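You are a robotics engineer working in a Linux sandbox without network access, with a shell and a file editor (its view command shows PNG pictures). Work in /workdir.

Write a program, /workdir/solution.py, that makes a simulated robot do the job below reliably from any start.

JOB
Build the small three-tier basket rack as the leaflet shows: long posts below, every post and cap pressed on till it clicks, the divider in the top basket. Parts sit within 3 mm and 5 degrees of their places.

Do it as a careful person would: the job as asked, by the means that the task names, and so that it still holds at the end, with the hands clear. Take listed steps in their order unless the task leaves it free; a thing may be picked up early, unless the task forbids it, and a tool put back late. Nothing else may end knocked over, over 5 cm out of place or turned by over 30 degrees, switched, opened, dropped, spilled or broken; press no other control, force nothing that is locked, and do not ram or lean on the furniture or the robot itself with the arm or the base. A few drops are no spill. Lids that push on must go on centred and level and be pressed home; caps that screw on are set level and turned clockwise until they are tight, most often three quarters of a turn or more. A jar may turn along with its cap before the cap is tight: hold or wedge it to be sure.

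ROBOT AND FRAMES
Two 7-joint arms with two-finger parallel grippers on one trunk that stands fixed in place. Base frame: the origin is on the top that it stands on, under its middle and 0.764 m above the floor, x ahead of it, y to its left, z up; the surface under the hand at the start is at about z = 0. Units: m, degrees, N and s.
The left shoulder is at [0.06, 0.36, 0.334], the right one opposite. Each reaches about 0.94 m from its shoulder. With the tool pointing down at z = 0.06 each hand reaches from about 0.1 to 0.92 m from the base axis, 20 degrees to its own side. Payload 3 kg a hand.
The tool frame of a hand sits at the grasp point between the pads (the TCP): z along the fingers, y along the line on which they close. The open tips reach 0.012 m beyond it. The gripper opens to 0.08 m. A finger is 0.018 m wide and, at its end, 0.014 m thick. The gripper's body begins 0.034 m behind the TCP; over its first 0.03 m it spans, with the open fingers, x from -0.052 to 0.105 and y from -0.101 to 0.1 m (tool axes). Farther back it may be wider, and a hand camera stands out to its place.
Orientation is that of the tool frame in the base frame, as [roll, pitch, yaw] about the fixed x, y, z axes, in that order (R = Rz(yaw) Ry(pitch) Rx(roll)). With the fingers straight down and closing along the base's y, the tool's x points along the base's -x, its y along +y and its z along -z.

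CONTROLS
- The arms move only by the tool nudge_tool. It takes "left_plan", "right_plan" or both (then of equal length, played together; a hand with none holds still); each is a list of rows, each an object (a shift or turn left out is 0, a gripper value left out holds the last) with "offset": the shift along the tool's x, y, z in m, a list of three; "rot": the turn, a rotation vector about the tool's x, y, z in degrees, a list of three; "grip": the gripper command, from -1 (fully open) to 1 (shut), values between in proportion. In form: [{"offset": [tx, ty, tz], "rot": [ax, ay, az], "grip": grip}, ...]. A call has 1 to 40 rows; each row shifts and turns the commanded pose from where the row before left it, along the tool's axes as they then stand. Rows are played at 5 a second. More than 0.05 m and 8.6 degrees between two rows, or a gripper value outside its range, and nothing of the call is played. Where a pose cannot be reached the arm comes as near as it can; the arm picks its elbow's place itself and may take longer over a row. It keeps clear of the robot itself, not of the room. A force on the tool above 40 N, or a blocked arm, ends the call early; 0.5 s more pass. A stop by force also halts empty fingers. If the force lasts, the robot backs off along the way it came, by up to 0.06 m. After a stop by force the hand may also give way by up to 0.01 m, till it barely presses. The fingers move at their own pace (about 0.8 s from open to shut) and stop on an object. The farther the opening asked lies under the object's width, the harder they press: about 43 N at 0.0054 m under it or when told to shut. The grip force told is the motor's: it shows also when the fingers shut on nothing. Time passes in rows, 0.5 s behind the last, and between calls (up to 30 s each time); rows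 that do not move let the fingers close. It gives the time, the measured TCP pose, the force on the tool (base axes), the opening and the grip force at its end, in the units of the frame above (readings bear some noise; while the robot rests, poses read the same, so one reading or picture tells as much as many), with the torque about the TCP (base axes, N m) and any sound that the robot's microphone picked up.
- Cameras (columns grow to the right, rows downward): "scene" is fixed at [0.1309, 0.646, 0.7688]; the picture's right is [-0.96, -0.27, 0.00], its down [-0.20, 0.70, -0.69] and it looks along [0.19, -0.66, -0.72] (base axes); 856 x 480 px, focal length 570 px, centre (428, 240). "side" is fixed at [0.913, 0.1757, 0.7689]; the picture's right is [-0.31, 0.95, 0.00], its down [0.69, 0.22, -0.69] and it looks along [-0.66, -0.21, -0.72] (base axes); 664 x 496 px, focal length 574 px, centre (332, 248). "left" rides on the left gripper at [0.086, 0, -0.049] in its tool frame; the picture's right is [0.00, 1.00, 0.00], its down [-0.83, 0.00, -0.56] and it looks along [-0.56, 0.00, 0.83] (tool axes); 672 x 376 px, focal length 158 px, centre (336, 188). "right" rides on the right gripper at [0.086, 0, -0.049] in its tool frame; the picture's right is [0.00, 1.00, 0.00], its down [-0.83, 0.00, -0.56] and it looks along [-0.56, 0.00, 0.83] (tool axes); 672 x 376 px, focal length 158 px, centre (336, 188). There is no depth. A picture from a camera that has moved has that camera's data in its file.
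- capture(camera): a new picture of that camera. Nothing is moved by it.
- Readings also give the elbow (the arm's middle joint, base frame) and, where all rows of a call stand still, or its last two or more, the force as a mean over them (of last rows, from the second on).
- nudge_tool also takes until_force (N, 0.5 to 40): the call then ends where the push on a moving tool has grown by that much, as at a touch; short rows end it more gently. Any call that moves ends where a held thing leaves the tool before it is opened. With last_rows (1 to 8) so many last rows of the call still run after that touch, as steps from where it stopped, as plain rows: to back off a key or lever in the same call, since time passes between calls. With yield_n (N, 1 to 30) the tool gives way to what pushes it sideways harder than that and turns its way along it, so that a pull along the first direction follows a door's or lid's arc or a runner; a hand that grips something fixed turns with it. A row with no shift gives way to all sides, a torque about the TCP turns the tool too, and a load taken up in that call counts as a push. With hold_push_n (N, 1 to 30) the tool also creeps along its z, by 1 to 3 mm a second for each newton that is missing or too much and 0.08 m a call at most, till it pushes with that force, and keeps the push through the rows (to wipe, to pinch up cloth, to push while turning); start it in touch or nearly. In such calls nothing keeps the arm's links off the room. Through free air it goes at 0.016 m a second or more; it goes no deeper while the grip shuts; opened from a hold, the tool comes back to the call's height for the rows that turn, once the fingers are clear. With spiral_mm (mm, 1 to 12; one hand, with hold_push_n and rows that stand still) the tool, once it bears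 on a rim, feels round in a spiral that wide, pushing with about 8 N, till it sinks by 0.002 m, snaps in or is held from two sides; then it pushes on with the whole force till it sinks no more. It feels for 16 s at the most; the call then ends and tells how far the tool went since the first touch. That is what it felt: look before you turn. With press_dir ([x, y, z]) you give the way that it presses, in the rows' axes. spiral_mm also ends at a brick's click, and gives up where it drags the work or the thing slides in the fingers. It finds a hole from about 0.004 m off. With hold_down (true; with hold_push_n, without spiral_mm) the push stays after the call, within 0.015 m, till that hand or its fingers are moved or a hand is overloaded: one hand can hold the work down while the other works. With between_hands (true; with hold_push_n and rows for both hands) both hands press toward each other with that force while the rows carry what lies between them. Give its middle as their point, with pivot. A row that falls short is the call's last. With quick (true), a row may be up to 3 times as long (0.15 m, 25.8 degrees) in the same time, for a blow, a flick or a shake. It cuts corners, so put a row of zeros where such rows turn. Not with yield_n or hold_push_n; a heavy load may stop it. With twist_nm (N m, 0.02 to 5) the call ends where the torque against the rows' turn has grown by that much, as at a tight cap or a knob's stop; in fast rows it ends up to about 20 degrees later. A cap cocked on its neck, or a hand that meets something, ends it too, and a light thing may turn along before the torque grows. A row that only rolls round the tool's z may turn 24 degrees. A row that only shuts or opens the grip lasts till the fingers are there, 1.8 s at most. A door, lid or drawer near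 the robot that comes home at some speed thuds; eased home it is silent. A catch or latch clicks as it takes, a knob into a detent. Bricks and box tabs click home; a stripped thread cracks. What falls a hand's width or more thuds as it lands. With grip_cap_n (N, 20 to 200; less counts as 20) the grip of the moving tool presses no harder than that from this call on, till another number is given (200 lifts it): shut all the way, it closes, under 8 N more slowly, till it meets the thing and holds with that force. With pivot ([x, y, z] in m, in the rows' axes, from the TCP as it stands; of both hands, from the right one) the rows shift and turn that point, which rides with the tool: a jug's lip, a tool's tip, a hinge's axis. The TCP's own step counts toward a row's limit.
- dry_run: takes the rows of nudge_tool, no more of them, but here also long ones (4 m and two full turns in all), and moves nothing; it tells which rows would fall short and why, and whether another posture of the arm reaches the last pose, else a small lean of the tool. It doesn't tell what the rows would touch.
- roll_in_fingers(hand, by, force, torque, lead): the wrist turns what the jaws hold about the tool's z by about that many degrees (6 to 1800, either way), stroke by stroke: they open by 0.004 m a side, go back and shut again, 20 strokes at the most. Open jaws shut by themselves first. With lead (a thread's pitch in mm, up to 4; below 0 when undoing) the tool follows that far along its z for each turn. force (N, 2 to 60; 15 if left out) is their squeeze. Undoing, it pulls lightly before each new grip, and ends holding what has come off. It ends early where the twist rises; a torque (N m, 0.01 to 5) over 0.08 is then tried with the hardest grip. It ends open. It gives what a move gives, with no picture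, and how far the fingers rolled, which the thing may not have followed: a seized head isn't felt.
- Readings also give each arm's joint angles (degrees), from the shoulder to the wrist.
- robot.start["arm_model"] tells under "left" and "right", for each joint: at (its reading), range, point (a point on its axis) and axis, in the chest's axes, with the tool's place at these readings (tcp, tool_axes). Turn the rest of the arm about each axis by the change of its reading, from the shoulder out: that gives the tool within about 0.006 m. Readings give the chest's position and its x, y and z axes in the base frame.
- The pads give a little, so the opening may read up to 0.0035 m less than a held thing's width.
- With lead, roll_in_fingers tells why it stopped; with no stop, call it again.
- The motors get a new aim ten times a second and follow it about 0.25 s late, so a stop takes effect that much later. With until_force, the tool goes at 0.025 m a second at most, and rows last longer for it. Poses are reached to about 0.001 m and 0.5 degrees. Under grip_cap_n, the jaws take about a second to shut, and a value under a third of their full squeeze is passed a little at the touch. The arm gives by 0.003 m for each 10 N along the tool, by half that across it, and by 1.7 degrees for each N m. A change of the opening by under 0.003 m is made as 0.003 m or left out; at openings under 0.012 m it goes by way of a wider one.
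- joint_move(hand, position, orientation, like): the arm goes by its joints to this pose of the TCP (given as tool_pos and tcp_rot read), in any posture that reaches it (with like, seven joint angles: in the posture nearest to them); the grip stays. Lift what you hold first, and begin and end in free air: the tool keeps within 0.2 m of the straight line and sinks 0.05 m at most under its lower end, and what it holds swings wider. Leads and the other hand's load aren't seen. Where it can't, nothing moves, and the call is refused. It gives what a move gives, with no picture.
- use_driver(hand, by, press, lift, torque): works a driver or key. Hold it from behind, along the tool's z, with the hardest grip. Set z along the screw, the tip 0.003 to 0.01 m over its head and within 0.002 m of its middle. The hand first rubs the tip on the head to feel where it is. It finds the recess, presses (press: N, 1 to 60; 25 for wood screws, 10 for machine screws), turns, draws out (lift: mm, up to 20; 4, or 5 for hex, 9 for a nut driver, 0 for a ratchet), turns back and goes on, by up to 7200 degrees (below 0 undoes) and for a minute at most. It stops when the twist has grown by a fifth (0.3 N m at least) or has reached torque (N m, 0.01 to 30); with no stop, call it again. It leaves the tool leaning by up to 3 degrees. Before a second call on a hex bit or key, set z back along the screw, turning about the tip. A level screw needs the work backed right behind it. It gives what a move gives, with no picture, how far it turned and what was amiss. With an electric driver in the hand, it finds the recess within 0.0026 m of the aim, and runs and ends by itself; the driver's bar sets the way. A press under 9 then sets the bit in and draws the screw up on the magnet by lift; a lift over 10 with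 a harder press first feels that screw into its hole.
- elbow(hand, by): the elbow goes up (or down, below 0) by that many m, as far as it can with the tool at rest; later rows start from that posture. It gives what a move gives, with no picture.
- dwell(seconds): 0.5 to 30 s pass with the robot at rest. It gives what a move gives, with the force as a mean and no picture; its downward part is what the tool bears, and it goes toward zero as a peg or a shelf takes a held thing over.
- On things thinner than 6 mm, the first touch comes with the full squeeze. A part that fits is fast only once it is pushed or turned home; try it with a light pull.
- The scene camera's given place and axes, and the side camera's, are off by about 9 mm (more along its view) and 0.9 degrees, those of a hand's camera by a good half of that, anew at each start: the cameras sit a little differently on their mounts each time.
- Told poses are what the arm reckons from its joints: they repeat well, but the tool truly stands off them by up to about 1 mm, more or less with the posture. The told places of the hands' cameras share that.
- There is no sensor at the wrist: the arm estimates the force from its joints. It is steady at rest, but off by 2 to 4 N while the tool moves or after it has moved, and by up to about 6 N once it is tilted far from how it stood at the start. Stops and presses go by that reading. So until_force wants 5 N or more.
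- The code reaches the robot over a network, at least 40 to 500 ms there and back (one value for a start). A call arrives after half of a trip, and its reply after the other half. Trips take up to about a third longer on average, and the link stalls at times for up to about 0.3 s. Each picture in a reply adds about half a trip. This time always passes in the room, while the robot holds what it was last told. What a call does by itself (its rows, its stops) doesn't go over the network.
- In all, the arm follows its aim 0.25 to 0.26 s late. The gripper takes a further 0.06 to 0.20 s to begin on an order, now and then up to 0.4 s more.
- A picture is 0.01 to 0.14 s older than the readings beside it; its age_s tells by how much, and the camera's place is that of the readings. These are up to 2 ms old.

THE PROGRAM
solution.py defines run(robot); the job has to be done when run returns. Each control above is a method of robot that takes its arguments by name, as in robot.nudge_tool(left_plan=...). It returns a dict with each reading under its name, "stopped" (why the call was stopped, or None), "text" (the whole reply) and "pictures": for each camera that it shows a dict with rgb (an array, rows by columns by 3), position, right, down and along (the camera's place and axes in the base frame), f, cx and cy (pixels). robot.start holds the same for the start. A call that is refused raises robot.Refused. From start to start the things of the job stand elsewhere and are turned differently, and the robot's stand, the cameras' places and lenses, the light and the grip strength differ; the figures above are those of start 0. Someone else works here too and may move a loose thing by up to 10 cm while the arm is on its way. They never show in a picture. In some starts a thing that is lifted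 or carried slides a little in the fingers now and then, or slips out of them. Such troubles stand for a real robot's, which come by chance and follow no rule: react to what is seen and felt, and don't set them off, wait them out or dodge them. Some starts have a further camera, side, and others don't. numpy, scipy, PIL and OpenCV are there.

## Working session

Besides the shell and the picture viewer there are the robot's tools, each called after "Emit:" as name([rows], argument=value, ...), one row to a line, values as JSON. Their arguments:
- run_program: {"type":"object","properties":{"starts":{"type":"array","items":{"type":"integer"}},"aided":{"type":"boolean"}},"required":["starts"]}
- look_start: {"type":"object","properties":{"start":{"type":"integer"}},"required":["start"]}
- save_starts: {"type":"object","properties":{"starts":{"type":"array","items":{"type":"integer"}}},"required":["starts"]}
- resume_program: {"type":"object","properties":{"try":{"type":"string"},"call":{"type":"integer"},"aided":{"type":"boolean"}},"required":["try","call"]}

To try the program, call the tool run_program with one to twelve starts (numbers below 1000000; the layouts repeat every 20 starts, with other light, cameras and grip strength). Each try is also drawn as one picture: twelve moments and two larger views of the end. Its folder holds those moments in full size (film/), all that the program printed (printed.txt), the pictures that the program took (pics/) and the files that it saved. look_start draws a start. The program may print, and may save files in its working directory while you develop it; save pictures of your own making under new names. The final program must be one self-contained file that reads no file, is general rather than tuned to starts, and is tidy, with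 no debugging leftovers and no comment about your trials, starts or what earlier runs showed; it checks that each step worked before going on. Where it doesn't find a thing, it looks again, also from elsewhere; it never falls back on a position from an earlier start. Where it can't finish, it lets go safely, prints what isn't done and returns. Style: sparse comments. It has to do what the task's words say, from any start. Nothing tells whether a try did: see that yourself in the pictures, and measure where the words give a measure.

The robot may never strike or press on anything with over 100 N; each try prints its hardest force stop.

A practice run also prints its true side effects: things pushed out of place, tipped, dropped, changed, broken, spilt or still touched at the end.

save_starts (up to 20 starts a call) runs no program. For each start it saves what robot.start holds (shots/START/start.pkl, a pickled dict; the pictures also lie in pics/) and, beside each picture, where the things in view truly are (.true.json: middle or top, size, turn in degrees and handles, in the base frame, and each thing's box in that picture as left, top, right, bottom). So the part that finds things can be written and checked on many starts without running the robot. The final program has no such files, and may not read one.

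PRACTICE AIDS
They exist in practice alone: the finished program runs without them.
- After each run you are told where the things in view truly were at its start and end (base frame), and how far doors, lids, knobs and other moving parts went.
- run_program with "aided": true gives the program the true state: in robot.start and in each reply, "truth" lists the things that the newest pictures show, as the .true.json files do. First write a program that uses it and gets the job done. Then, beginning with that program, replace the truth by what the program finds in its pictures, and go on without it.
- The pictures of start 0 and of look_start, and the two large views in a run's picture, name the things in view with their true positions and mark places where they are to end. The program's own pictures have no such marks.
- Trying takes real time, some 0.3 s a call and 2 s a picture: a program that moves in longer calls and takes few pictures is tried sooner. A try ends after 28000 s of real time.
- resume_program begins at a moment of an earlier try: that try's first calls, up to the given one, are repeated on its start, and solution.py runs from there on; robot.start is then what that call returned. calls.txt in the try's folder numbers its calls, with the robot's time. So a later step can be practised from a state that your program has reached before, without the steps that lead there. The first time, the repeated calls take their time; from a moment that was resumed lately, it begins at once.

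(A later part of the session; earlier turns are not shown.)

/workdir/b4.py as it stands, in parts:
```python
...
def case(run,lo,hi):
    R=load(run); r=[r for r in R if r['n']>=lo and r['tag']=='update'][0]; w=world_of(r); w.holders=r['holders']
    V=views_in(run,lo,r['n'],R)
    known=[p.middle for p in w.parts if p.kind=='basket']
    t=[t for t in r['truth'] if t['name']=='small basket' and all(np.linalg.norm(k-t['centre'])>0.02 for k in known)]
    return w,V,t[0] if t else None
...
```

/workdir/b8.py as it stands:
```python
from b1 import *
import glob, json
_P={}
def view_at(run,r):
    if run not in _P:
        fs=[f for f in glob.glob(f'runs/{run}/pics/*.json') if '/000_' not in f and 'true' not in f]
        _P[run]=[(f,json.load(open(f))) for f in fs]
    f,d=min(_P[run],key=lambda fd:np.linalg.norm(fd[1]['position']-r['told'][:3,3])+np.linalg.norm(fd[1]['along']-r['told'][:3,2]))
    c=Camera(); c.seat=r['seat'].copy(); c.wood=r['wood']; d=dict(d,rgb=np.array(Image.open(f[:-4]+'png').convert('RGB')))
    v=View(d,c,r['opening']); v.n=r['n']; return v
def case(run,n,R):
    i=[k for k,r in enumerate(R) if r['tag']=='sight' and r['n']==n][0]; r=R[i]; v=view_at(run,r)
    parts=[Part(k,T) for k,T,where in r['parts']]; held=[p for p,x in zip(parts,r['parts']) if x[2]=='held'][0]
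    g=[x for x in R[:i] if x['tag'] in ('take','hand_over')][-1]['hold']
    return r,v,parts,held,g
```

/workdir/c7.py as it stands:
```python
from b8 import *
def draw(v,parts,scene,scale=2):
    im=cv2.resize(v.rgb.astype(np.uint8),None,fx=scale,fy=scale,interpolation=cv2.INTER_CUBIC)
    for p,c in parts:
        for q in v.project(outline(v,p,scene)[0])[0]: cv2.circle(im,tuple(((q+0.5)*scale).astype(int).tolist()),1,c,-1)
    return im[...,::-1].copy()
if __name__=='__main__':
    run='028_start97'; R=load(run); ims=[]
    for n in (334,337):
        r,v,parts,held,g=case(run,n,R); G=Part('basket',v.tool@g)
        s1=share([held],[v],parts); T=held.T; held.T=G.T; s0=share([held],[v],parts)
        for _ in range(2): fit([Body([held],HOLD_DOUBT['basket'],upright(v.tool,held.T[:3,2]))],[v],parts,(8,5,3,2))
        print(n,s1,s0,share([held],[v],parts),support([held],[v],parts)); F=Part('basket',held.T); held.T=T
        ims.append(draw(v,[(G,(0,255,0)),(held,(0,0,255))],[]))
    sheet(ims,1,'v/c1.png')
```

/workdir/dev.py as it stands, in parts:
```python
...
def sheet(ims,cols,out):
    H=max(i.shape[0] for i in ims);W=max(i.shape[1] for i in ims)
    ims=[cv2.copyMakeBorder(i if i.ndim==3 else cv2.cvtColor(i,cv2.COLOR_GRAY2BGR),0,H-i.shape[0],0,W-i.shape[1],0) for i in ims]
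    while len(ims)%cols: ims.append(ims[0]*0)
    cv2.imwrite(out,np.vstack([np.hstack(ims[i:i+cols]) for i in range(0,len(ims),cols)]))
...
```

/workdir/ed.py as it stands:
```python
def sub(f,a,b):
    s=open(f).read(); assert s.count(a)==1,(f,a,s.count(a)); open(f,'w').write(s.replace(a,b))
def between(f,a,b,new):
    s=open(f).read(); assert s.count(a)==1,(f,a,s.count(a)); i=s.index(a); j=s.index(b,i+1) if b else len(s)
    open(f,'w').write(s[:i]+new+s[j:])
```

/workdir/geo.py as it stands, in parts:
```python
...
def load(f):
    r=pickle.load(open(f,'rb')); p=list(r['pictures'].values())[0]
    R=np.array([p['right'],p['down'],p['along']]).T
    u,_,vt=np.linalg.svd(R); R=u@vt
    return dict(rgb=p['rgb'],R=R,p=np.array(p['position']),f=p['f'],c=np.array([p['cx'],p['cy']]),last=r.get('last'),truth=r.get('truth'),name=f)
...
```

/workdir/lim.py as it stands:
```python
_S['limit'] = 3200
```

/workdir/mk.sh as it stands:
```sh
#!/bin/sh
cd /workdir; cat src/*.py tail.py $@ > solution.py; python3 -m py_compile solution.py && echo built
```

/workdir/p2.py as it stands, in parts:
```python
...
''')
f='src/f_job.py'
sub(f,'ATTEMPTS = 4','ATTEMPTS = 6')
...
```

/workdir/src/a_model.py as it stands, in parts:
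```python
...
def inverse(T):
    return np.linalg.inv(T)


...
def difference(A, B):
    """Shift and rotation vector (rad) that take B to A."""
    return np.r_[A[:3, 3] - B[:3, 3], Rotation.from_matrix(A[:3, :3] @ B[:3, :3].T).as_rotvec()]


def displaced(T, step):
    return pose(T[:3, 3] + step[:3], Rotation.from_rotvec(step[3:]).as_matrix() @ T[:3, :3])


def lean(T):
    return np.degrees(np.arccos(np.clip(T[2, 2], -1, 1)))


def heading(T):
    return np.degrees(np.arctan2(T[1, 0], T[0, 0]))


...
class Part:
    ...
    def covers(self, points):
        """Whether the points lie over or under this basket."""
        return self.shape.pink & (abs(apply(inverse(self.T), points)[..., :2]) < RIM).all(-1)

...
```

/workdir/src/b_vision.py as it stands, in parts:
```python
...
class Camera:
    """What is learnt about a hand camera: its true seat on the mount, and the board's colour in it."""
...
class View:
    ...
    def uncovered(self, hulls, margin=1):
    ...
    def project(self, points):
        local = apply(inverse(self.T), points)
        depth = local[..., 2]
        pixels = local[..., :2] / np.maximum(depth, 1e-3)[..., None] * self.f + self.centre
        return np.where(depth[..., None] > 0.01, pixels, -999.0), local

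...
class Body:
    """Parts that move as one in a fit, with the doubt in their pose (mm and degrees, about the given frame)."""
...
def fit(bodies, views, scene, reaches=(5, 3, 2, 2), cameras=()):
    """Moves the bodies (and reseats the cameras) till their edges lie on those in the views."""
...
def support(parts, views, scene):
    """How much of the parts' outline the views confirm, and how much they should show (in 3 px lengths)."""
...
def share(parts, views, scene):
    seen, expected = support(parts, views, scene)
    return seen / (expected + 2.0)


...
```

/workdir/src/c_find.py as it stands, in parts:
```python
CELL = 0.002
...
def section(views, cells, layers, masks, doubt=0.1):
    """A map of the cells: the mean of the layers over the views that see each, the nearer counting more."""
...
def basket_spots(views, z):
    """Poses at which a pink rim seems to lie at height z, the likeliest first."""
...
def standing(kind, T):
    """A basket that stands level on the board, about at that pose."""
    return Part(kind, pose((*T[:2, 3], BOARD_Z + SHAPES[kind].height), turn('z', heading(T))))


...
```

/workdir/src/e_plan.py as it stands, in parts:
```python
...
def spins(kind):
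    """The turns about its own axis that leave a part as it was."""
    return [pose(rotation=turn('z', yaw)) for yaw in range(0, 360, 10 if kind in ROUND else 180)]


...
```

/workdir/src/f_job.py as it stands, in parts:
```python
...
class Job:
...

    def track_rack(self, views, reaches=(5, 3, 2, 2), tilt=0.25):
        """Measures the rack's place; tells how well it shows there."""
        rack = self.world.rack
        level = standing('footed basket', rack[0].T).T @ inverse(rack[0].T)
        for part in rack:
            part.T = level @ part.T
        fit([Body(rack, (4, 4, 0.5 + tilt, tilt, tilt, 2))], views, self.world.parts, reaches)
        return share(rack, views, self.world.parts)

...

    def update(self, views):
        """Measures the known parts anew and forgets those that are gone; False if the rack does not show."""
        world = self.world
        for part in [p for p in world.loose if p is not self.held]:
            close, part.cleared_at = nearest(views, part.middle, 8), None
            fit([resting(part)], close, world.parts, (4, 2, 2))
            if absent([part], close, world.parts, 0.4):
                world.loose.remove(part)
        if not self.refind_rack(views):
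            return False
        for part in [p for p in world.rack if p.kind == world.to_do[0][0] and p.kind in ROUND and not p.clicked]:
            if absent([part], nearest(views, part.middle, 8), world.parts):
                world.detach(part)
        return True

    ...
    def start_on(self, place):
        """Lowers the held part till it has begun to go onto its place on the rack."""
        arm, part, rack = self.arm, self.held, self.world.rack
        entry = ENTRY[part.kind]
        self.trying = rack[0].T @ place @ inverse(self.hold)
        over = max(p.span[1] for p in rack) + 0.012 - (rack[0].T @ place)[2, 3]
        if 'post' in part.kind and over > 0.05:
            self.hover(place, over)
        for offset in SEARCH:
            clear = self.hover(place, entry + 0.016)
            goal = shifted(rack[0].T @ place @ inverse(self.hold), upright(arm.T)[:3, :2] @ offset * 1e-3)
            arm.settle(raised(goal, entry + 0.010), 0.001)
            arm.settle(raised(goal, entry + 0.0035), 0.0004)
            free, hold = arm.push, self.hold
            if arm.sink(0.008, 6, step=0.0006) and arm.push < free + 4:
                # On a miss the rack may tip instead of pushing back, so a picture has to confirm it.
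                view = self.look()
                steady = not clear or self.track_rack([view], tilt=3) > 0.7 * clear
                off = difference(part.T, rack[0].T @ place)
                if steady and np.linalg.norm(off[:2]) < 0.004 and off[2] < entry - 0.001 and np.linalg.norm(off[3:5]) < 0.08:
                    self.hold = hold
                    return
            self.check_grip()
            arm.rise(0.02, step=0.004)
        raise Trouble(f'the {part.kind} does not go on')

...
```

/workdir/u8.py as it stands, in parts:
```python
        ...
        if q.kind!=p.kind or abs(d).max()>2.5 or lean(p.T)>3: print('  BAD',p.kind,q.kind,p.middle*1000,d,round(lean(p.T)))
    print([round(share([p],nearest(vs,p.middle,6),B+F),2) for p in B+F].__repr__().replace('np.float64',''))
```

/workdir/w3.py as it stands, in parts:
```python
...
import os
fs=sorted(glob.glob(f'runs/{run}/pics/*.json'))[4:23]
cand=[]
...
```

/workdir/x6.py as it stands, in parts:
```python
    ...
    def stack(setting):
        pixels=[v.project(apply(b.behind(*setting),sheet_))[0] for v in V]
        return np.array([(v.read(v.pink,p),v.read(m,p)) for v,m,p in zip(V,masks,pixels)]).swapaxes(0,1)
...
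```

```bash
cd /workdir && sed -n 330,570p src/e_plan.py
```

```text
    def touch(self, arm, part, more=()):
        """The easiest way to set shut fingertips on a post or cap of the rack: (strain, tool pose)."""
        top, leans = apply(part.T, (0, 0, LENGTH[part.kind])), (0, -10, 10, -20, 20)
        poses = np.array([pose(top - 0.012 * R[:, 2], R) for R in
                          (pointing(*angles) for angles in product(range(0, 360, 20), leans, leans))])
        outward = unit((top - self.rack[0].middle) * (1, 1, 0))
        drawback = (np.arccos(np.minimum(-poses[:, 2, 2], 1)) / 0.3) ** 2 + 0.6 * (1 - poses[:, :3, 0] @ outward)
        cost, i = self.room(part, more=more).easiest(arm, poses, 0.0, drawback)
        return cost, poses[i]

    def touch_both(self, pair):
        """The easiest way to have a hand on each of two parts: (arm, part, tool pose) for each."""
        ways = []
        for (first, second), (one, other) in product((self.arms, self.arms[::-1]), (pair, pair[::-1])):
            if (one.middle[1] - other.middle[1]) * first.side > -0.03:
                cost, A = self.touch(first, one)
                more, B = self.touch(second, other, [first.skin(A)])
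                ways.append((cost + more, [(first, one, A), (second, other, B)]))
        cost, way = min(ways, key=lambda w: w[0])
        return way if np.isfinite(cost) else None

    def horizon(self, kind):
        """In how many steps a part that is put down has to be taken again, and whether a light grasp will do then."""
        steps = [k for k, _ in self.to_do].index(kind)
        # There is most free board for the caps, and the rack is still low, just before the short posts go on.
        return (steps - 2, True) if kind == 'cap' and steps > 2 else (steps, False)

    def strays(self):
        """The loose posts and caps that lie, or are in a basket."""
        return [part for part in self.loose if part.kind in ROUND
                and (part.fallen or any(p.covers(part.middle) for p in self.parts))]

    def rescuing_move(self, part):
        """The most direct way to get a part to stand in the open, or onto the rack."""
        room = self.room(part)
        if not room.roofs(part) and (part.kind != 'divider' or part.fallen):
            moves = self.takes(room, part, [g for g in grasps(part) if g.drawback < LYING])
            move = self.with_spot(moves) or self.mounting_move([part])
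            if move or moves:
                return move
            moves = self.takes(room, part, grasps(part, light=True))
            if moves:
                return self.with_spot(moves)
        move = self.shifting_move(part, grasps(part, light=True))
        if move or not (part.fallen or part.kind in ROUND):
            return move
        coax = self.rolling_move if part.kind in ROUND else self.skidding_move
        return coax(room, part) or self.shifting_move(part, touches(part))

    def takes(self, room, part, choices):
        """The easiest of these grasps for each arm and each sense of its lean."""
        moves = [self.take(room, arm, part, [g for g in choices if (g.T[2, 0] > 0) == sense])
                 for arm, sense in product(self.arms, (True, False))]
        return sorted((m for m in moves if np.isfinite(m.cost)), key=lambda m: m.cost)

    def with_spot(self, moves):
        """The first of the moves for which there is a place to put the part."""
        for move in moves:
            part, grasp = move.part, move.grasp.T
            spot = part.T if top_is_free(part.kind, held_as(part.kind, grasp)) else self.free_spot(move.arm, part, grasp)[1]
            if spot is not None:
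                return move._replace(spot=spot)
        return None

    def meeting(self, giver, part, grasp):
        """The tool pose at which a part so held is best offered to the other hand."""
        low, best = self.clearance() + 0.06, (np.inf, None)
        spots = product((0.33, 0.40), np.array([0, 0.08, 0.2]) * giver.side, np.arange(low, 0.42, 0.05))
        leans = [(pitch, 0) for pitch in range(-90, 91, 15)] + [(0, -90), (0, 90)]
        tools = np.array([pose(spot, pointing(yaw, *angles)) for spot, yaw, angles in product(spots, range(0, 360, 15), leans)])
        tools = tools[(tools @ inverse(grasp))[:, 2, 2] > 0.69]
        costs = self.room(part).strain(giver, tools, giver.opening + 0.025, spare=0.015)
        costs += 1 + tools[:, 2, 2] + tools[:, 1, 2] * giver.side + tools[:, 2, 3]
        for i in np.argsort(costs)[:20]:
            if costs[i] < best[0]:
                more = self.taking_over(giver, tools[i], part, tools[i] @ inverse(grasp)).cost
                best = min(best, (costs[i] + more, tools[i]), key=lambda b: b[0])
        if best[1] is None:
            raise Trouble('the hands cannot meet')
        return best[1]

    def taking_over(self, giver, tool, part, T):
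        """The other hand's easiest grasp on a part that is offered at that pose."""
        taker = self.arms[giver is self.arms[0]]
        choices = [g._replace(T=spin @ g.T) for g in grasps(Part(part.kind, np.eye(4))) for spin in spins(part.kind)]
        askew = 0.1 if part.kind in ROUND else 0.35
        choices = [g for g in choices if abs((T @ g.T)[2, 1]) < askew and g.T[2, 2] < -0.85]
        if not choices:
            return Move(np.inf, None, taker, part)
        poses = np.array([T @ g.T for g in choices])
        cost, i = self.room(part, more=[giver.skin(tool)]).easiest(
            taker, poses, choices[0].opening, 1 + poses[:, 2, 2] + [g.drawback for g in choices], 0.004)
        return Move(cost, choices[i], taker, part)

    def slides(self, group, most=0.09, under=()):
        """The shifts by which a part, with all that is on it, can slide along the board."""
        others = Room(self.board, [p for p in self.parts if p not in (*group, *under)], self.holders)
        skin, found = np.vstack([apply(p.T, p.shape.skin) for p in group]), []
        foot = skin[skin[:, 2] < skin[:, 2].min() + 0.004]

        def gaps(shift):
            return np.array([others.tree.query(skin + shift, distance_upper_bound=0.02)[0].min(),
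                             self.board.margin(foot + shift).min(), self.board.headroom(skin + shift)[1].min()])

        # From what it touches, it has to draw away.
        start, growth = gaps(0.0) - 0.0005, np.array([0.0005, 0, 0])
        for way in [turn('z', yaw)[:, 0] for yaw in range(0, 360, 15)]:
            for n in range(1, round(most / 0.005) + 1):
                if (gaps(way * 0.005 * n) < np.minimum(start + n * growth, (0.005, 0.0, 0.015))).any():
                    break
                found += [way * 0.005 * n] * (n % 3 == 0 and n > 3)
        return found

    def shifting_move(self, part, choices):
        """A move that slides a loose basket or the rack away, to let a hand get at the part in one of these ways."""
        ways = []

        def cost(without, moved=()):
            room = Room(self.board, [p for p in self.parts if p not in without and p is not part] + list(moved), self.holders)
            return self.reach(room, part, choices).cost + 10 * np.sqrt(room.roofs(part))

        enough = cost([]) - 1
        for group in [[p] for p in self.loose if p.shape.pink and p is not part] + [self.rack]:
            if cost(group) < enough and not any(p.contains(q.middle) for p in group for q in self.loose if q is not p):
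                away = unit(group[0].middle - part.middle)
                for shift in sorted(self.slides(group), key=lambda s: 0.4 * np.linalg.norm(s) - min(s @ away, 0.05))[:10]:
                    after = cost(group, [Part(p.kind, shifted(p.T, shift)) for p in group])
                    if after < enough:
                        ways.append((after + 20 * np.linalg.norm(shift), group, shift))
        moves = (self.dragging_move(group, shift) for _, group, shift in sorted(ways, key=lambda w: w[0]))
        return next(filter(None, moves), None)

    def dragging_move(self, group, shift):
        """A move that slides the group by its top basket, or else by a post or cap that is fast on that."""
        basket = [p for p in group if p.shape.pink][-1]
        fast = [p for p in group if p.clicked and p.span[1] > basket.span[1] + 0.015]
        for handle in [basket] + sorted(fast, key=lambda p: -p.middle @ shift):
            moved = [Part(p.kind, shifted(p.T, shift)) for p in group if p is not handle]
            after = Room(self.board, [p for p in self.parts if p not in group] + moved, self.holders)
            choices = [g._replace(T=spin @ g.T) for g in grasps(handle) for spin in spins(handle.kind)]
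            move = self.sliding_move(self.room(handle), after, handle, choices, shift)
            if move:
                return move
        return None

    def rolling_move(self, room, part):
        """A move that rolls a post or cap under the fingertips, towards the middle of what it lies on."""
        way = next((p.middle for p in self.parts if p.contains(part.middle)), self.board.T[:3, 3]) - part.middle
        axis = unit(part.T[:3, 2] * (1, 1, 0)) * (80 < lean(part.T) < 100)
        shift = 0.024 * unit((way - axis * (axis @ way)) * (1, 1, 0))
        return self.sliding_move(room, room, part, touches(part, -shift / 4), shift)

    def skidding_move(self, room, part):
        """A move that draws the flat divider along under the fingertips, to where it can be pinched."""
        under, ways = [p for p in self.parts if p.covers(part.middle) and p.span[0] < part.span[0]], []
        for shift in self.slides([part], 0.24, under):
            there = Part(part.kind, shifted(part.T, shift))
            if not room.roofs(there) and all(p.covers(there.hulls[0]).all() for p in under):
                ways.append((self.reach(room, there, grasps(there)).cost + 10 * np.linalg.norm(shift), shift))
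        moves = (self.sliding_move(room, room, part, touches(part), shift)
                 for cost, shift in sorted(ways, key=lambda w: w[0])[:10] if np.isfinite(cost))
        return next(filter(None, moves), None)

    def sliding_move(self, room, after, part, choices, shift):
        """The easiest of these holds that has room both before and after the shift."""
        poses, opening, moves = np.array([part.T @ g.T for g in choices]), choices[0].opening, []
        for arm in self.arms:
            extra = after.strain(arm, pose(shift) @ poses, opening) + [g.drawback for g in choices]
            cost, i = room.easiest(arm, poses, opening, extra)
            moves.append(Move(cost, choices[i], arm, part, shifted(part.T, shift), slides=True))
        return cheapest(moves)

    def clearing_move(self):
        """A move that takes a cap away from where the growing rack would shut it in."""
        ways, last = [], len(self.to_do) - 2
        for cap in [p for p in self.loose if p.kind == 'cap' and not p.fallen and last > 0 and p.cleared_at != last]:
            steps, light = self.horizon('cap')
            in_the_end = self.reach(self.room(cap, last), cap, grasps(cap)).cost
            if in_the_end > EASY:
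                move = self.reach(self.room(cap), cap, grasps(cap, light=True))
                later = self.reach(self.room(cap, steps), cap, grasps(cap, light)).cost if light else in_the_end
                if np.isfinite(move.cost) and (not light or later > max(move.cost + 0.7, TIGHT)):
                    ways.append((move, later))
        for move, later in sorted(ways, key=lambda w: w[0].cost):
            more, spot = self.free_spot(move.arm, move.part, move.grasp.T)
            move.part.cleared_at = last
            if more + 0.3 < later:
                return move._replace(spot=spot)
        return None

    def free_spot(self, arm, part, grasp):
        """Where on the board a part can be put now and be taken again when its turn comes: (strain, pose)."""
        held, best = held_as(part.kind, grasp), (np.inf, None)
        turned = rest(part.kind, held)
        steps, light = self.horizon(part.kind) if lean(turned) < 45 else (0, False)
        now, later = self.room(part), self.room(part, steps)
        choices = grasps(settled(part, turned), light or lean(turned) > 95)
        easiest = min(g.drawback for g in choices)
        choices = [g for g in choices if g.drawback < easiest + 1.2]
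        cells = GRID[::10, ::10].reshape(-1, 3) + UP * BOARD_Z
        free = (self.board.margin(cells) > 0.018) & (cKDTree(now.points[:, :2]).query(cells[:, :2])[0] > 0.026)
        cells = cells[free & ~np.any([p.covers(cells) for p in self.parts if p is not part], axis=0)]
        away = np.minimum(np.linalg.norm(cells - self.rack[0].middle, axis=1), 0.27)
        inside = np.minimum(self.board.margin(cells), 0.045)
        for rank, cell in enumerate(cells[np.argsort(np.linalg.norm(cells - part.middle, axis=1) - 6 * (away + inside))]):
            spots = self.fitting(now, part, cell, turned[:3, :3])
            cost, i = now.easiest(arm, [T @ held for T in spots], OPENING[part.kind]) if spots else (np.inf, 0)
            if cost < best[0]:
                again = self.reach(later, settled(part, spots[i]), choices).cost - easiest
                cost = max(cost, again + 2 * (again > EASY and not light))
                best = min(best, (cost, spots[i]), key=lambda b: b[0])
            if best[0] < 1.3 + rank / 80:
                break
        return best

    def fitting(self, room, part, cell, turned):
        """The poses over that spot of the board at which the part, so turned, stays clear of everything."""
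        turned = turn('z', -np.degrees(np.arctan2(turned[1, 2], turned[0, 2]))) @ turned
        corners = part.shape.vertices @ turned.T
        half, middle = np.ptp(corners, axis=0) / 2, (corners.min(0) + corners.max(0)) / 2
        near = room.points[np.linalg.norm((room.points - cell)[:, :2], axis=1) < np.linalg.norm(half) + 0.02]
        frames = [pose(cell, turn('z', yaw)) for yaw in range(0, 360, 10)]
        return [F @ pose(UP * half[2] - middle, turned) for F in frames
                if self.board.margin(apply(F, box(-half, half))).min() > 0.004
                and gap_to_boxes(apply(inverse(F), near) * (1, 1, 0), [(-half, half)]) > 0.012]

    def attach(self, part, place):
        """Counts a part to the rack."""
        slots = self.to_do[0][1]
        slots.pop(np.argmin([apart(part.kind, place, T) for T in slots]))
        part.T = self.rack[0].T @ place
        self.loose.remove(part)
        self.rack.append(part)

    def detach(self, part):
        self.to_do[0][1].append(inverse(self.rack[0].T) @ part.T)
        self.rack.remove(part)
```

```bash
cd /workdir && grep -n -B1 "^  rack" runs/028_start106/log.txt | grep -v "^--" | awk '/look/{n=$3} /rack \[/{print}' | sed -n 20,90p | cut -c1-80 | paste - - | head -40; grep -h "^  rack" runs/028_start*/log.txt | awk '{for(i=1;i<=NF;i++) if($i=="share") print $(i+1)}' | sort -n | awk '{a[NR]=$1} END{for(p=2;p<=50;p+=4) printf "%d%%:%s ", p, a[int(NR*p/100)]; print NR}'
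```

```text
456:  rack [309.1  19.2  60.1] 89.7 lean 0.0 share 0.05 views 3	457:  rack [233.5 -44.5  60. ] 136.2 lean 0.1 share 0.64 views 3
458:  rack [233.5 -44.5  60. ] -43.8 lean 0.1 share 0.64 views 3	464:  rack [232.3 -45.4  59.9] 137.3 lean 0.1 share 0.08 views 1
490:  rack [230.2 -45.9  59.1] 137.9 lean 0.2 share 0.20 views 3	491:  rack [206.1 -53.2  57.1] 119.0 lean 0.9 share 0.36 views 3
492:  rack [206.1 -53.2  57.1] -61.0 lean 0.9 share 0.36 views 3	528:  rack [227.7 -47.   59.7] 135.8 lean 0.3 share 0.14 views 3
529:  rack [216.4 -28.1  60. ] 118.7 lean 0.1 share 0.63 views 3	530:  rack [216.4 -28.1  60. ] -61.3 lean 0.0 share 0.63 views 3
531:  rack [442.8 603.9  60.6] 89.5 lean 0.2 share 0.10 views 3	532:  rack [442.8 604.   60.6] -90.6 lean 0.2 share 0.10 views 3
567:  rack [216.5 -27.8  60.4] 118.7 lean 0.1 share 0.74 views 3	589:  rack [215.6 -28.3  59.8] 118.8 lean 0.2 share 0.88 views 1
627:  rack [215.8 -27.9  60.3] 118.4 lean 0.1 share 0.75 views 3	680:  rack [216.4 -28.4  60.3] 118.5 lean 0.1 share 0.67 views 1
692:  rack [216.8 -28.4  59.8] 118.3 lean 0.2 share 0.70 views 1	707:  rack [216.4 -28.6  60.1] 118.4 lean 0.1 share 0.76 views 1
727:  rack [216.1 -28.3  59.7] 118.3 lean 0.1 share 0.80 views 1	731:  rack [216.2 -28.8  59.8] 118.4 lean 0.2 share 0.76 views 1
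744:  rack [216.  -28.4  60.1] 118.4 lean 0.1 share 0.80 views 1	756:  rack [216.4 -28.9  60.3] 118.0 lean 0.3 share 0.75 views 1
776:  rack [217.3 -28.1  59.9] 118.1 lean 0.1 share 0.79 views 1	780:  rack [217.2 -27.7  60.5] 118.2 lean 0.1 share 0.75 views 1
792:  rack [217.2 -27.4  60.7] 118.2 lean 0.2 share 0.67 views 1	805:  rack [217.5 -27.8  59.9] 118.3 lean 0.3 share 0.71 views 1
835:  rack [216.2 -28.7  59.8] 118.2 lean 0.2 share 0.68 views 3	877:  rack [213.7  63.   60.5] 118.2 lean 0.1 share 0.68 views 3
960:  rack [214.3  62.3  60.4] 118.3 lean 0.3 share 0.80 views 1	964:  rack [214.   62.7  60.5] 118.2 lean 0.1 share 0.77 views 1
973:  rack [214.   62.6  60.8] 118.2 lean 0.1 share 0.76 views 1	1002:  rack [219.2  61.9  59. ] 117.7 lean 1.2 share 0.37 views 3
1003:  rack [222.2  59.9  60.5] 116.9 lean 0.3 share 0.72 views 3	1004:  rack [222.1  59.9  60.5] -63.1 lean 0.2 share 0.67 views 3
1005:  rack [433.4 434.8  60.1] 95.7 lean 0.1 share 0.11 views 3	1006:  rack [434.  435.6  60.1] -83.8 lean 0.1 share 0.11 views 3
1042:  rack [221.9  60.4  60.6] 116.8 lean 0.2 share 0.65 views 3	1071:  rack [220.2  60.7  60.7] 116.8 lean 0.1 share 0.77 views 1
1075:  rack [220.4  60.7  60.8] 116.8 lean 0.4 share 0.79 views 1	1087:  rack [221.1  60.5  60.7] 116.1 lean 0.6 share 0.80 views 1
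1103:  rack [222.1  57.6  59.5] 114.8 lean 1.1 share 0.41 views 1	1133:  rack [220.5  55.   61.5] 113.8 lean 1.0 share 0.49 views 1
1170:  rack [223.1  56.6  59. ] 114.3 lean 1.5 share 0.36 views 3	1196:  rack [222.9  57.3  59.5] 114.1 lean 0.7 share 0.21 views 3
1197:  rack [458.8 504.   60. ] 5.7 lean 0.1 share 0.12 views 3	1198:  rack [459.  504.4  59.9] -174.3 lean 0.1 share 0.12 views 3
1199:  rack [198.7   9.   61.6] 25.5 lean 0.5 share 0.22 views 3	1200:  rack [198.7   9.1  61.6] -154.5 lean 0.4 share 0.22 views 3
1261:  rack [223.3  57.1  60.8] 114.4 lean 1.6 share 0.31 views 17	1262:  rack [206.   16.6  59. ] 23.2 lean 1.3 share 0.25 views 17
1263:  rack [206.1  16.6  59. ] -156.8 lean 1.3 share 0.25 views 17	1268:  rack [223.2  57.1  60.3] 114.4 lean 2.0 share 0.45 views 17
1286:  rack [219.   54.7  58.3] 114.8 lean 0.2 share 0.18 views 1	1309:  rack [220.3  55.6  59.2] 113.8 lean 2.1 share 0.40 views 3
1310:  rack [221.6  56.3  59.6] 113.4 lean 3.3 share 0.53 views 3	1311:  rack [221.6  56.2  59.6] -66.6 lean 3.2 share 0.52 views 3
1345:  rack [221.7  57.   61.3] 113.8 lean 1.4 share 0.51 views 3	1346:  rack [480.9 102.2  60.2] 8.6 lean 0.3 share 0.08 views 3
1347:  rack [481.  102.1  60.2] -171.4 lean 0.2 share 0.08 views 3	1365:  rack [219.1  52.6  60.3] 114.9 lean 0.1 share 0.23 views 1
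1387:  rack [219.4  56.   58.3] 112.2 lean 1.1 share 0.45 views 3	1388:  rack [219.6  56.2  58.4] 112.0 lean 1.3 share 0.48 views 3
1389:  rack [219.6  56.2  58.4] -68.0 lean 1.3 share 0.48 views 3	1395:  rack [218.8  52.6  60.3] 114.7 lean 0.1 share 0.26 views 1
1416:  rack [219.9  56.3  58.4] 112.1 lean 1.2 share 0.47 views 3	1417:  rack [220.   56.4  58.5] 112.1 lean 1.4 share 0.48 views 3
1418:  rack [220.   56.3  58.4] -68.0 lean 1.4 share 0.48 views 3	1453:  rack [221.8  57.4  61.3] 113.0 lean 1.4 share 0.51 views 3
1454:  rack [476.1  90.7  60.3] 0.5 lean 0.0 share 0.06 views 3	1455:  rack [476.1  90.6  60.3] -179.6 lean 0.0 share 0.06 views 3
1482:  rack [217.4  56.7  63.2] 114.2 lean 0.9 share 0.55 views 1	
2%:0.11 6%:0.48 10%:0.61 14%:0.64 18%:0.67 22%:0.68 26%:0.69 30%:0.71 34%:0.71 38%:0.72 42%:0.73 46%:0.74 50%:0.75 738
```

```bash
cd /workdir && cat > d4.py <<'E'
from c7 import *
def track(rack,parts,views,reaches=(5,3,2,2),tilt=0.25,nudge=np.zeros(6)):
    level = displaced(standing('footed basket', rack[0].T).T,nudge) @ inverse(rack[0].T)
    for p in rack: p.T=level@p.T
    fit([Body(rack,(4,4,0.5+tilt,tilt,tilt,2))],views,parts,reaches)
    return share(rack,views,parts)
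def show(T): return (T[:3,3]*1000).round(1),round(heading(T),1),round(lean(T),1)
for s in (106,97,103,99):
  run=f'028_start{s}'; R=load(run)
  for r in R:
    if r['tag']!='sight': continue
    r,v,parts,held,g=case(run,r['n'],R)
    v.free*=v.uncovered(held.hulls,4)
    rack=[p for p,x in zip(parts,r['parts']) if x[2]=='rack']; T0=[p.T for p in rack]
    a=track(rack,parts,[v]); seen,exp=support(rack,[v],parts)
    if a<0.55 and exp>60 and a>0.1:
        out=[('base',round(a,2),*show(rack[0].T))]; t=time.time()
        for name,kw in [('wide',dict(reaches=(12,8,5,3,2),tilt=0.05))]+[(str(nd),dict(nudge=np.r_[nd[0]*1e-3,nd[1]*1e-3,0,0,0,0])) for nd in ((7,0),(-7,0),(0,7),(0,-7))]:
            for p,T in zip(rack,T0): p.T=T
            out.append((name,round(track(rack,parts,[v],**kw),2),*show(rack[0].T)))
        print(s,r['n'],held.kind,int(exp),out[0][1:],'| wide',out[1][1:],'| nudged',max(out[2:],key=lambda o:o[1]),round(time.time()-t,1))
E
python3 d4.py 0 2>&1 | sed 's/np.float64//g; s/array//g' | cut -c1-230
```

```text
106 392 basket 91 ((0.15), ([231.3, -44.9,  59.9]), (136.9), (0.1)) | wide ((0.25), ([227. , -41.8,  60. ]), (137.6), (0.0)) | nudged ('(-7, 0)', (0.22), ([225.3, -43.9,  59.8]), (138.5), (0.0)) 0.8
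106 403 basket 110 ((0.31), ([225.6, -48.3,  60.1]), (136.9), (0.1)) | wide ((0.29), ([220.4, -46.8,  60.2]), (137.0), (0.0)) | nudged ('(0, -7)', (0.31), ([225.2, -48.6,  60.3]), (136.6), (0.1)) 0.8
106 735 short post 107 ((0.54), ([216. ,  63.8,  61.3]), (118.3), (0.3)) | wide ((0.52), ([215.8,  63.4,  61. ]), (118.3), (0.0)) | nudged ('(7, 0)', (0.32), ([218.8,  64. ,  61.7]), (117.4), (0.2)) 1.1
106 799 short post 183 ((0.23), ([213.5,  62.9,  61.2]), (119.1), (0.1)) | wide ((0.82), ([221.9,  59.7,  60.5]), (116.9), (0.1)) | nudged ('(7, 0)', (0.83), ([222.3,  60. ,  60.5]), (116.9), (0.4)) 1.2
106 811 short post 234 ((0.46), ([220.3,  60.8,  59.6]), (117.3), (0.6)) | wide ((0.7), ([221.1,  59.5,  59.9]), (117.0), (0.0)) | nudged ('(7, 0)', (0.69), ([221.3,  59.3,  60. ]), (117.1), (0.2)) 1.4
106 916 basket 168 ((0.49), ([220.5,  55. ,  61.5]), (113.8), (1.0)) | wide ((0.43), ([219.7,  56. ,  60.8]), (113.9), (0.0)) | nudged ('(-7, 0)', (0.48), ([220.2,  55.2,  62.1]), (113.9), (0.8)) 1.2
106 1042 basket 188 ((0.18), ([219. ,  54.7,  58.3]), (114.8), (0.2)) | wide ((0.37), ([216.3,  58.9,  60.8]), (114.6), (0.0)) | nudged ('(-7, 0)', (0.48), ([217.5,  57.8,  60.6]), (113.9), (1.1)) 1.2
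106 1048 basket 168 ((0.37), ([219.3,  53.5,  57.6]), (113.4), (0.7)) | wide ((0.33), ([218.6,  52.7,  57.1]), (112.9), (0.0)) | nudged ('(0, -7)', (0.38), ([219.1,  52.4,  57.1]), (113.2), (0.4)) 1.2
106 1053 basket 105 ((0.25), ([219.1,  54.2,  60.3]), (114.2), (0.4)) | wide ((0.3), ([217.6,  58.1,  59.7]), (112.7), (0.0)) | nudged ('(0, 7)', (0.3), ([216.4,  58.3,  59.5]), (114.3), (0.5)) 1.3
106 1057 basket 144 ((0.45), ([221.3,  56.4,  59.2]), (113.4), (0.7)) | wide ((0.4), ([221.1,  55.5,  59.5]), (113.0), (0.0)) | nudged ('(7, 0)', (0.45), ([221.3,  56.2,  59.2]), (113.1), (0.6)) 1.4
106 1062 basket 87 ((0.28), ([221.7,  56.3,  58.6]), (113.7), (0.3)) | wide ((0.3), ([224.9,  57.3,  59.6]), (111.0), (0.0)) | nudged ('(7, 0)', (0.31), ([226. ,  55.7,  58.6]), (111.3), (0.3)) 1.7
106 1098 basket 133 ((0.23), ([219.1,  52.6,  60.3]), (114.9), (0.1)) | wide ((0.26), ([215.9,  58.6,  60.2]), (114.9), (0.0)) | nudged ('(0, 7)', (0.28), ([216.5,  58.3,  59.8]), (114.7), (0.4)) 1.5
106 1105 basket 108 ((0.48), ([219. ,  56.1,  58.8]), (112.2), (0.5)) | wide ((0.46), ([218.8,  55.3,  58.4]), (111.7), (0.0)) | nudged ('(0, 7)', (0.48), ([219.1,  56.3,  59. ]), (112.2), (0.5)) 1.3
106 1112 basket 151 ((0.35), ([217.9,  56.6,  59.1]), (113.5), (0.7)) | wide ((0.39), ([221.1,  54.4,  59.6]), (112.9), (0.0)) | nudged ('(7, 0)', (0.39), ([221.6,  54.1,  59.7]), (112.6), (0.2)) 1.3
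106 1114 basket 118 ((0.26), ([218.8,  52.6,  60.3]), (114.7), (0.1)) | wide ((0.31), ([215.7,  58.5,  60.4]), (114.8), (0.0)) | nudged ('(0, 7)', (0.36), ([216.2,  58.5,  60.2]), (114.7), (0.3)) 1.3
106 1120 basket 110 ((0.5), ([219.3,  56. ,  58.6]), (112.2), (0.6)) | wide ((0.47), ([219.1,  55.7,  58.7]), (111.7), (0.0)) | nudged ('(0, 7)', (0.49), ([219.3,  56.2,  58.8]), (112.2), (0.6)) 1.2
106 1127 basket 151 ((0.31), ([217.5,  56.7,  59.9]), (112.8), (0.7)) | wide ((0.38), ([221.5,  55.1,  59.5]), (113.0), (0.0)) | nudged ('(7, 0)', (0.4), ([221.5,  55.6,  59.3]), (112.9), (0.4)) 1.4
106 1194 basket 134 ((0.41), ([222.8,  54.1,  60.6]), (116.2), (0.4)) | wide ((0.76), ([227.4,  56.6,  60.1]), (112.9), (0.0)) | nudged ('(7, 0)', (0.76), ([227.2,  56.7,  60.3]), (113.0), (0.1)) 1.3
103 115 cap 86 ((0.54), ([310.7,  19.3,  60.8]), (90.4), (0.2)) | wide ((0.48), ([310.5,  19.1,  60.7]), (90.0), (0.1)) | nudged ('(0, 7)', (0.41), ([311.3,  24.2,  61. ]), (89.9), (0.1)) 0.2
99 191 long post 83 ((0.14), ([311.3,  22.5,  60.1]), (89.7), (0.0)) | wide ((0.23), ([301.7,  23.8,  60.2]), (88.1), (0.0)) | nudged ('(-7, 0)', (0.25), ([301.9,  21.2,  60.1]), (87.2), (0.1)) 0.2
99 200 long post 96 ((0.11), ([310.7,  25. ,  60. ]), (88.3), (0.0)) | wide ((0.14), ([317.2,  13.6,  59.8]), (89.3), (0.0)) | nudged ('(7, 0)', (0.12), ([319.3,  24.5,  60. ]), (87.5), (0.0)) 0.2
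```

```bash
cd /workdir && python3 - <<'E'
from ed import *
f='src/f_job.py'
between(f,'    def track_rack(','    def update(','''    def fit_rack(self, views, start, reaches=(5, 3, 2, 2), tilt=0.25):
        """Measures the rack's place, starting from that pose; tells how well it shows there."""
        world = self.world
        world.place_rack(standing('footed basket', start).T)
        fit([Body(world.rack, (4, 4, 0.5 + tilt, tilt, tilt, 2))], views, world.parts, reaches)
        return share(world.rack, views, world.parts)

    def track_rack(self, views):
        """Measures the rack where it was, and a little farther round if it shows badly there."""
        base = self.world.rack[0]
        was = base.T
        clear, found = self.fit_rack(views, was), base.T
        if clear < 0.55:
            wider = self.fit_rack(views, was, (12, 8, 5, 3, 2), 0.05)
            if wider > max(clear + 0.12, 0.55):
                return wider
            self.world.place_rack(found)
        return clear

    def refind_rack(self, views):
        """Measures the rack, and looks whether it has been moved if it shows badly; False if it is nowhere."""
        world, base = self.world, self.world.rack[0]
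        best = self.track_rack(views), base.T
        was, top = base.T, max(p.T[2, 3] for p in world.rack if p.shape.pink)
        for spot, spin in product(basket_spots(views, top) if best[0] < 0.6 else (), spins('basket')):
            if not any(p.covers(spot[:3, 3]) for p in world.loose if p is not self.held):
                sure, moved = self.fit_rack(views, spot @ spin, (8, 5, 3, 2)), difference(base.T, was)
                sure -= 0.3 * np.linalg.norm(moved[:2]) + 0.01 * abs(moved[5])
                if sure > max(best[0], 0.4):
                    best = sure, base.T
        world.place_rack(best[1])
        return best[0] > 0.35

''')
sub('src/e_plan.py','''    def attach(self, part, place):''','''    def place_rack(self, T):
        change = T @ inverse(self.rack[0].T)
        for part in self.rack:
            part.T = change @ part.T

    def attach(self, part, place):''')
sub(f,"steady = not clear or self.track_rack([view], tilt=3) > 0.7 * clear","steady = not clear or self.fit_rack([view], rack[0].T, tilt=3) > 0.7 * clear")
E
grep -n "note adopt\|TROUBLE\|^take\|^find\|missing" runs/028_start105/log.txt | cut -c1-150 | head -20; cat runs/028_start105/printed.txt | head -20; ls runs/028_start105/pics | wc -l
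```

```text
106:find 
107:  parts [('basket', [408, -226, 32], 0), ('basket', [420, 280, 31], 0), ('divider', [448, -42, 35], 0), ('long post', [260, 184, 60], 0), ('short 
108:take cap [470.4  19.5  19.8] right cost 0.8 yaw 20 pitch -0 lean 0 open 27 spot [480. 120.   9.] lean 0
131:take cap [423.8  14.7  20.1] right cost 1.9 yaw 170 pitch 0 lean 0 open 27 spot [460.  80.   9.] lean 0
160:take cap [439.3 -68.8  20.2] right cost 5.1 yaw 62 pitch -10 lean 0 open 27 spot [320. 300.   9.] lean 0
185:take long post [259.6 184.5  59.6] right cost 1.7 yaw 120 pitch 0 lean 0 open 32
214:take long post [260.  234.6  59.4] right cost 2.2 yaw 120 pitch 0 lean 0 open 32
250:take long post [260.2 284.8  59.7] right cost 2.7 yaw 120 pitch 0 lean 0 open 32
262:TROUBLE in mount: right arm: stopped in row 5 (right hand): the held thing left the tool; the commanded pose is now the measured one
286:find 
287:  parts [('basket', [408, -229, 32], 0), ('basket', [420, 279, 31], 0), ('divider', [450, -42, 35], 0), ('short post', [257, -145, 50], 0), ('shor
356:find 
357:  parts [('basket', [408, -226, 32], 0), ('basket', [420, 279, 31], 0), ('divider', [448, -42, 35], 0), ('short post', [258, -146, 50], 0), ('shor
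360:take long post [260.4 334.8  58.7] right cost 3.3 yaw 140 pitch 0 lean 0 open 32
425:find 
426:  parts [('basket', [408, -227, 33], 0), ('basket', [420, 280, 31], 0), ('divider', [450, -43, 34], 0), ('short post', [258, -145, 50], 0), ('shor
519:find 
520:  parts [('basket', [408, -226, 32], 0), ('basket', [420, 280, 31], 0), ('divider', [449, -42, 34], 0), ('short post', [259, -146, 50], 0), ('shor
538:find 
539:  parts [('basket', [407, -226, 32], 0), ('basket', [418, 280, 31], 0), ('divider', [448, -42, 35], 0), ('short post', [258, -145, 50], 0), ('shor
Looking again: right arm: stopped in row 5 (right hand): the held thing left the tool; the commanded pose is now the measured one.
Looking again: no long post is within reach.
Looking again: no long post is within reach.
Looking again: no long post is within reach.
Looking again: no long post is within reach.
Looking again: no long post is within reach.
Looking again: no long post is within reach.
Looking again: no long post is within reach.
Looking again: no long post is within reach.
Looking again: no long post is within reach.
Looking again: no long post is within reach.
Not done: long post (1), basket (1), short post (4), basket (1), cap (4), divider (1).
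cpu 380 calls 1131
458
```

```bash
cd /workdir && ./mk.sh lim.py && cat > d5.py <<'E'
from c7 import *
run='028_start105'
fs=sorted(f for f in glob.glob(f'runs/{run}/pics/*.json') if 'true' not in f)
print(fs[:8],len(fs))
R=load(run); seats={r['hand']:(r['seat'],r['wood']) for r in R}
def mk(f):
    d=json.load(open(f)); h='left' if 'left' in f else 'right'
    c=Camera(); c.seat,c.wood=seats[h]; return View(dict(d,rgb=np.array(Image.open(f[:-4]+'png').convert('RGB'))),c,0.08)
V=[(f,mk(f)) for f in fs if ('left' in f or 'right' in f) and '000_' not in f][:75]
pickle.dump(V,open('v/v105.pkl','wb'))
P=np.array([0.068,0.221,0.008]); ims=[]
for i,(f,v) in enumerate(V):
    p=v.project(P[None])[0][0]
    if 10<p[0]<660 and 10<p[1]<330 and v.free[int(p[1]),int(p[0])]>0.5:
        x,y=p.astype(int); im=cv2.copyMakeBorder(v.rgb.astype(np.uint8),40,40,40,40,0)[y:y+80,x:x+80]
        im=cv2.resize(im,None,fx=2,fy=2,interpolation=cv2.INTER_CUBIC)[...,::-1].copy(); cv2.putText(im,f'{i}',(2,12),0,0.45,(0,0,255)); ims.append(im)
print(len(ims)); sheet(ims[:48],8,'v/c1.png')
E
python3 d5.py 0
```

```text
built
['runs/028_start105/pics/000_left.json', 'runs/028_start105/pics/000_right.json', 'runs/028_start105/pics/000_scene.json', 'runs/028_start105/pics/000_side.json', 'runs/028_start105/pics/019_left.json', 'runs/028_start105/pics/022_left.json', 'runs/028_start105/pics/026_left.json', 'runs/028_start105/pics/032_left.json'] 229
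32
```

View /workdir/v/c1.png

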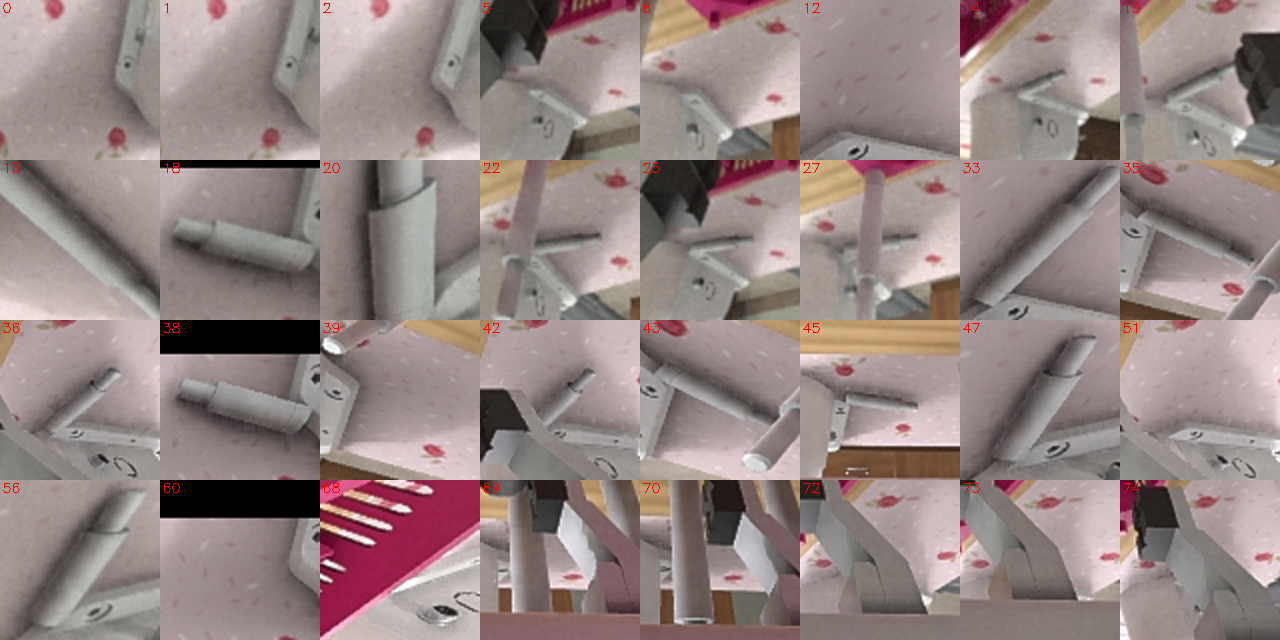

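```bash
cd /workdir && ls shots | tr '\n' ' '; cat > d6.py <<'E'
from c7 import *
ims=[]
for s in sorted(glob.glob('shots/*/pics/*scene*.png'),key=lambda f:int(f.split('/')[1]))[:20]:
    ims.append(cv2.resize(cv2.imread(s),None,fx=0.38,fy=0.38,interpolation=cv2.INTER_AREA))
sheet(ims,4,'v/c1.png')
E
python3 d6.py 0
```

```text
0 1 10 11 12 13 14 15 16 17 18 19 2 3 4 5 6 7 8 9 
```

View /workdir/v/c1.png

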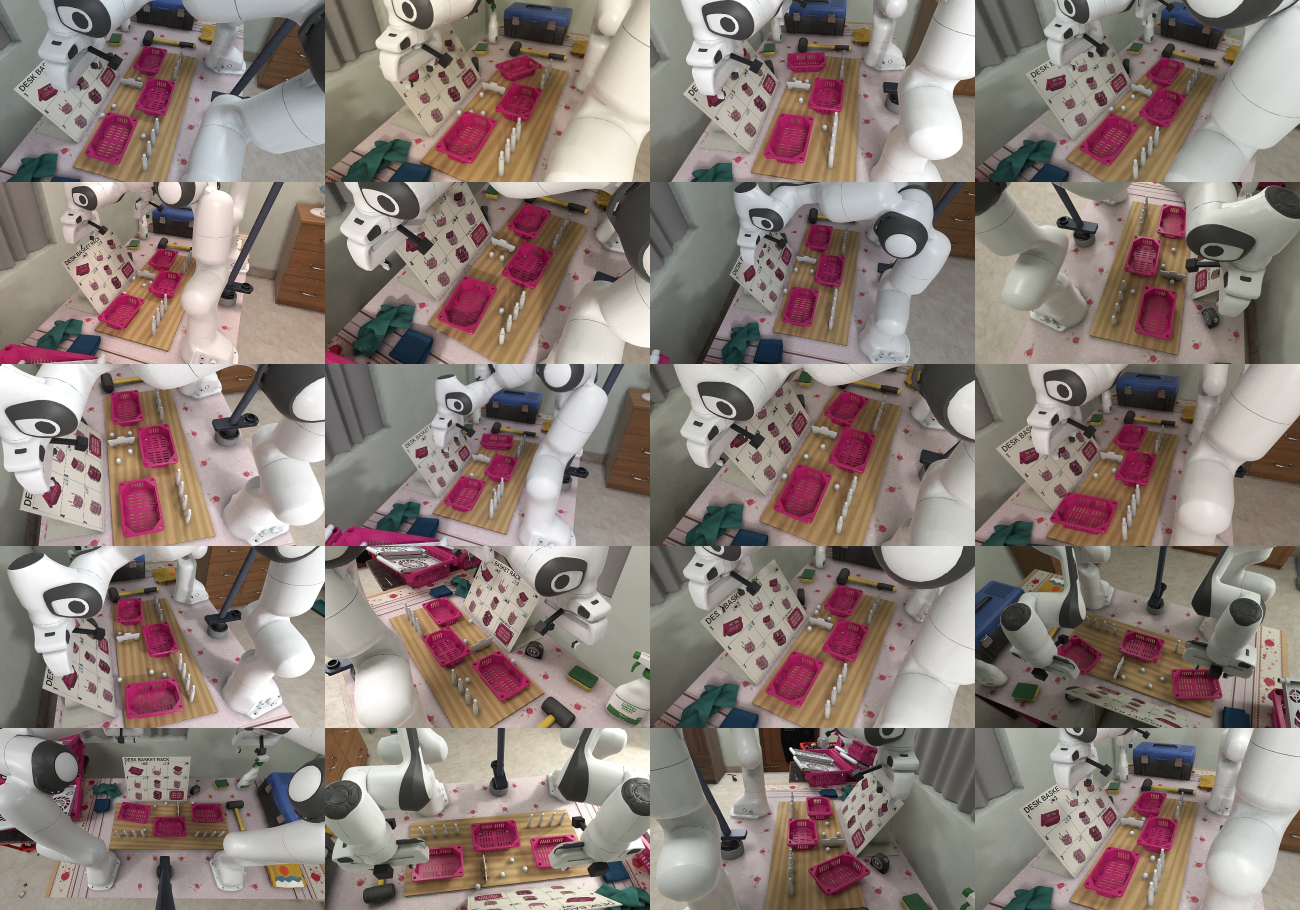

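```bash
cd /workdir && cat > d7.py <<'E'
from c7 import *
run='028_start105'
fs=sorted((f for f in glob.glob(f'runs/{run}/pics/*.json') if 'true' not in f and '000_' not in f),key=lambda f:int(f.split('/')[-1].split('_')[0]))
R=load(run); seats={r['hand']:(r['seat'],r['wood']) for r in R}
def mk(f):
    d=json.load(open(f)); h='left' if 'left' in f else 'right'
    c=Camera(); c.seat,c.wood=seats[h]; return View(dict(d,rgb=np.array(Image.open(f[:-4]+'png').convert('RGB'))),c,0.08)
if __name__=='__main__':
    print([f.split('/')[-1][:-5] for f in fs[:70]])
    G=np.stack(np.meshgrid(np.arange(-0.1, 0.7, CELL), np.arange(-0.6, 0.6, CELL), [0.008], indexing='ij'), -1)[:, :, 0]
    ims=[]
    for V in ([mk(f) for f in fs[3:19]],[mk(f) for f in fs[-19:]]):
        rgb=np.stack([section(V,G,[v.rgb[...,k] for v in V],[v.free for v in V]) for k in range(3)],-1)
        ims.append(rgb[::-1,::-1,::-1].astype(np.uint8).copy())
        red=section(V,G,[v.red-v.warm/2 for v in V],[v.free for v in V])
        ims.append(cv2.cvtColor(np.clip(128+red[::-1,::-1]*800,0,255).astype(np.uint8),cv2.COLOR_GRAY2BGR))
    sheet(ims,2,'v/c1.png')
E
python3 d7.py 0
```

```text
['019_left', '022_left', '026_left', '032_left', '039_left', '046_left', '051_left', '057_left', '065_left', '070_left', '073_left', '091_right', '098_right', '105_right', '111_right', '115_right', '118_right', '121_right', '124_right', '128_right', '138_right', '146_right', '154_right', '167_right', '174_right', '180_right', '190_right', '197_right', '201_right', '209_right', '214_right', '219_right', '222_right', '232_right', '234_right', '241_right', '246_right', '250_right', '264_right', '271_right', '277_right', '284_right', '290_right', '294_right', '297_right', '303_right', '308_right', '311_right', '326_left', '332_left',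 '335_left', '338_left', '341_left', '344_left', '347_left', '364_right', '376_right', '378_right', '383_right', '388_right', '391_right', '397_right', '402_right', '407_right', '414_right', '420_right', '426_right', '432_right', '438_right', '442_right']
```

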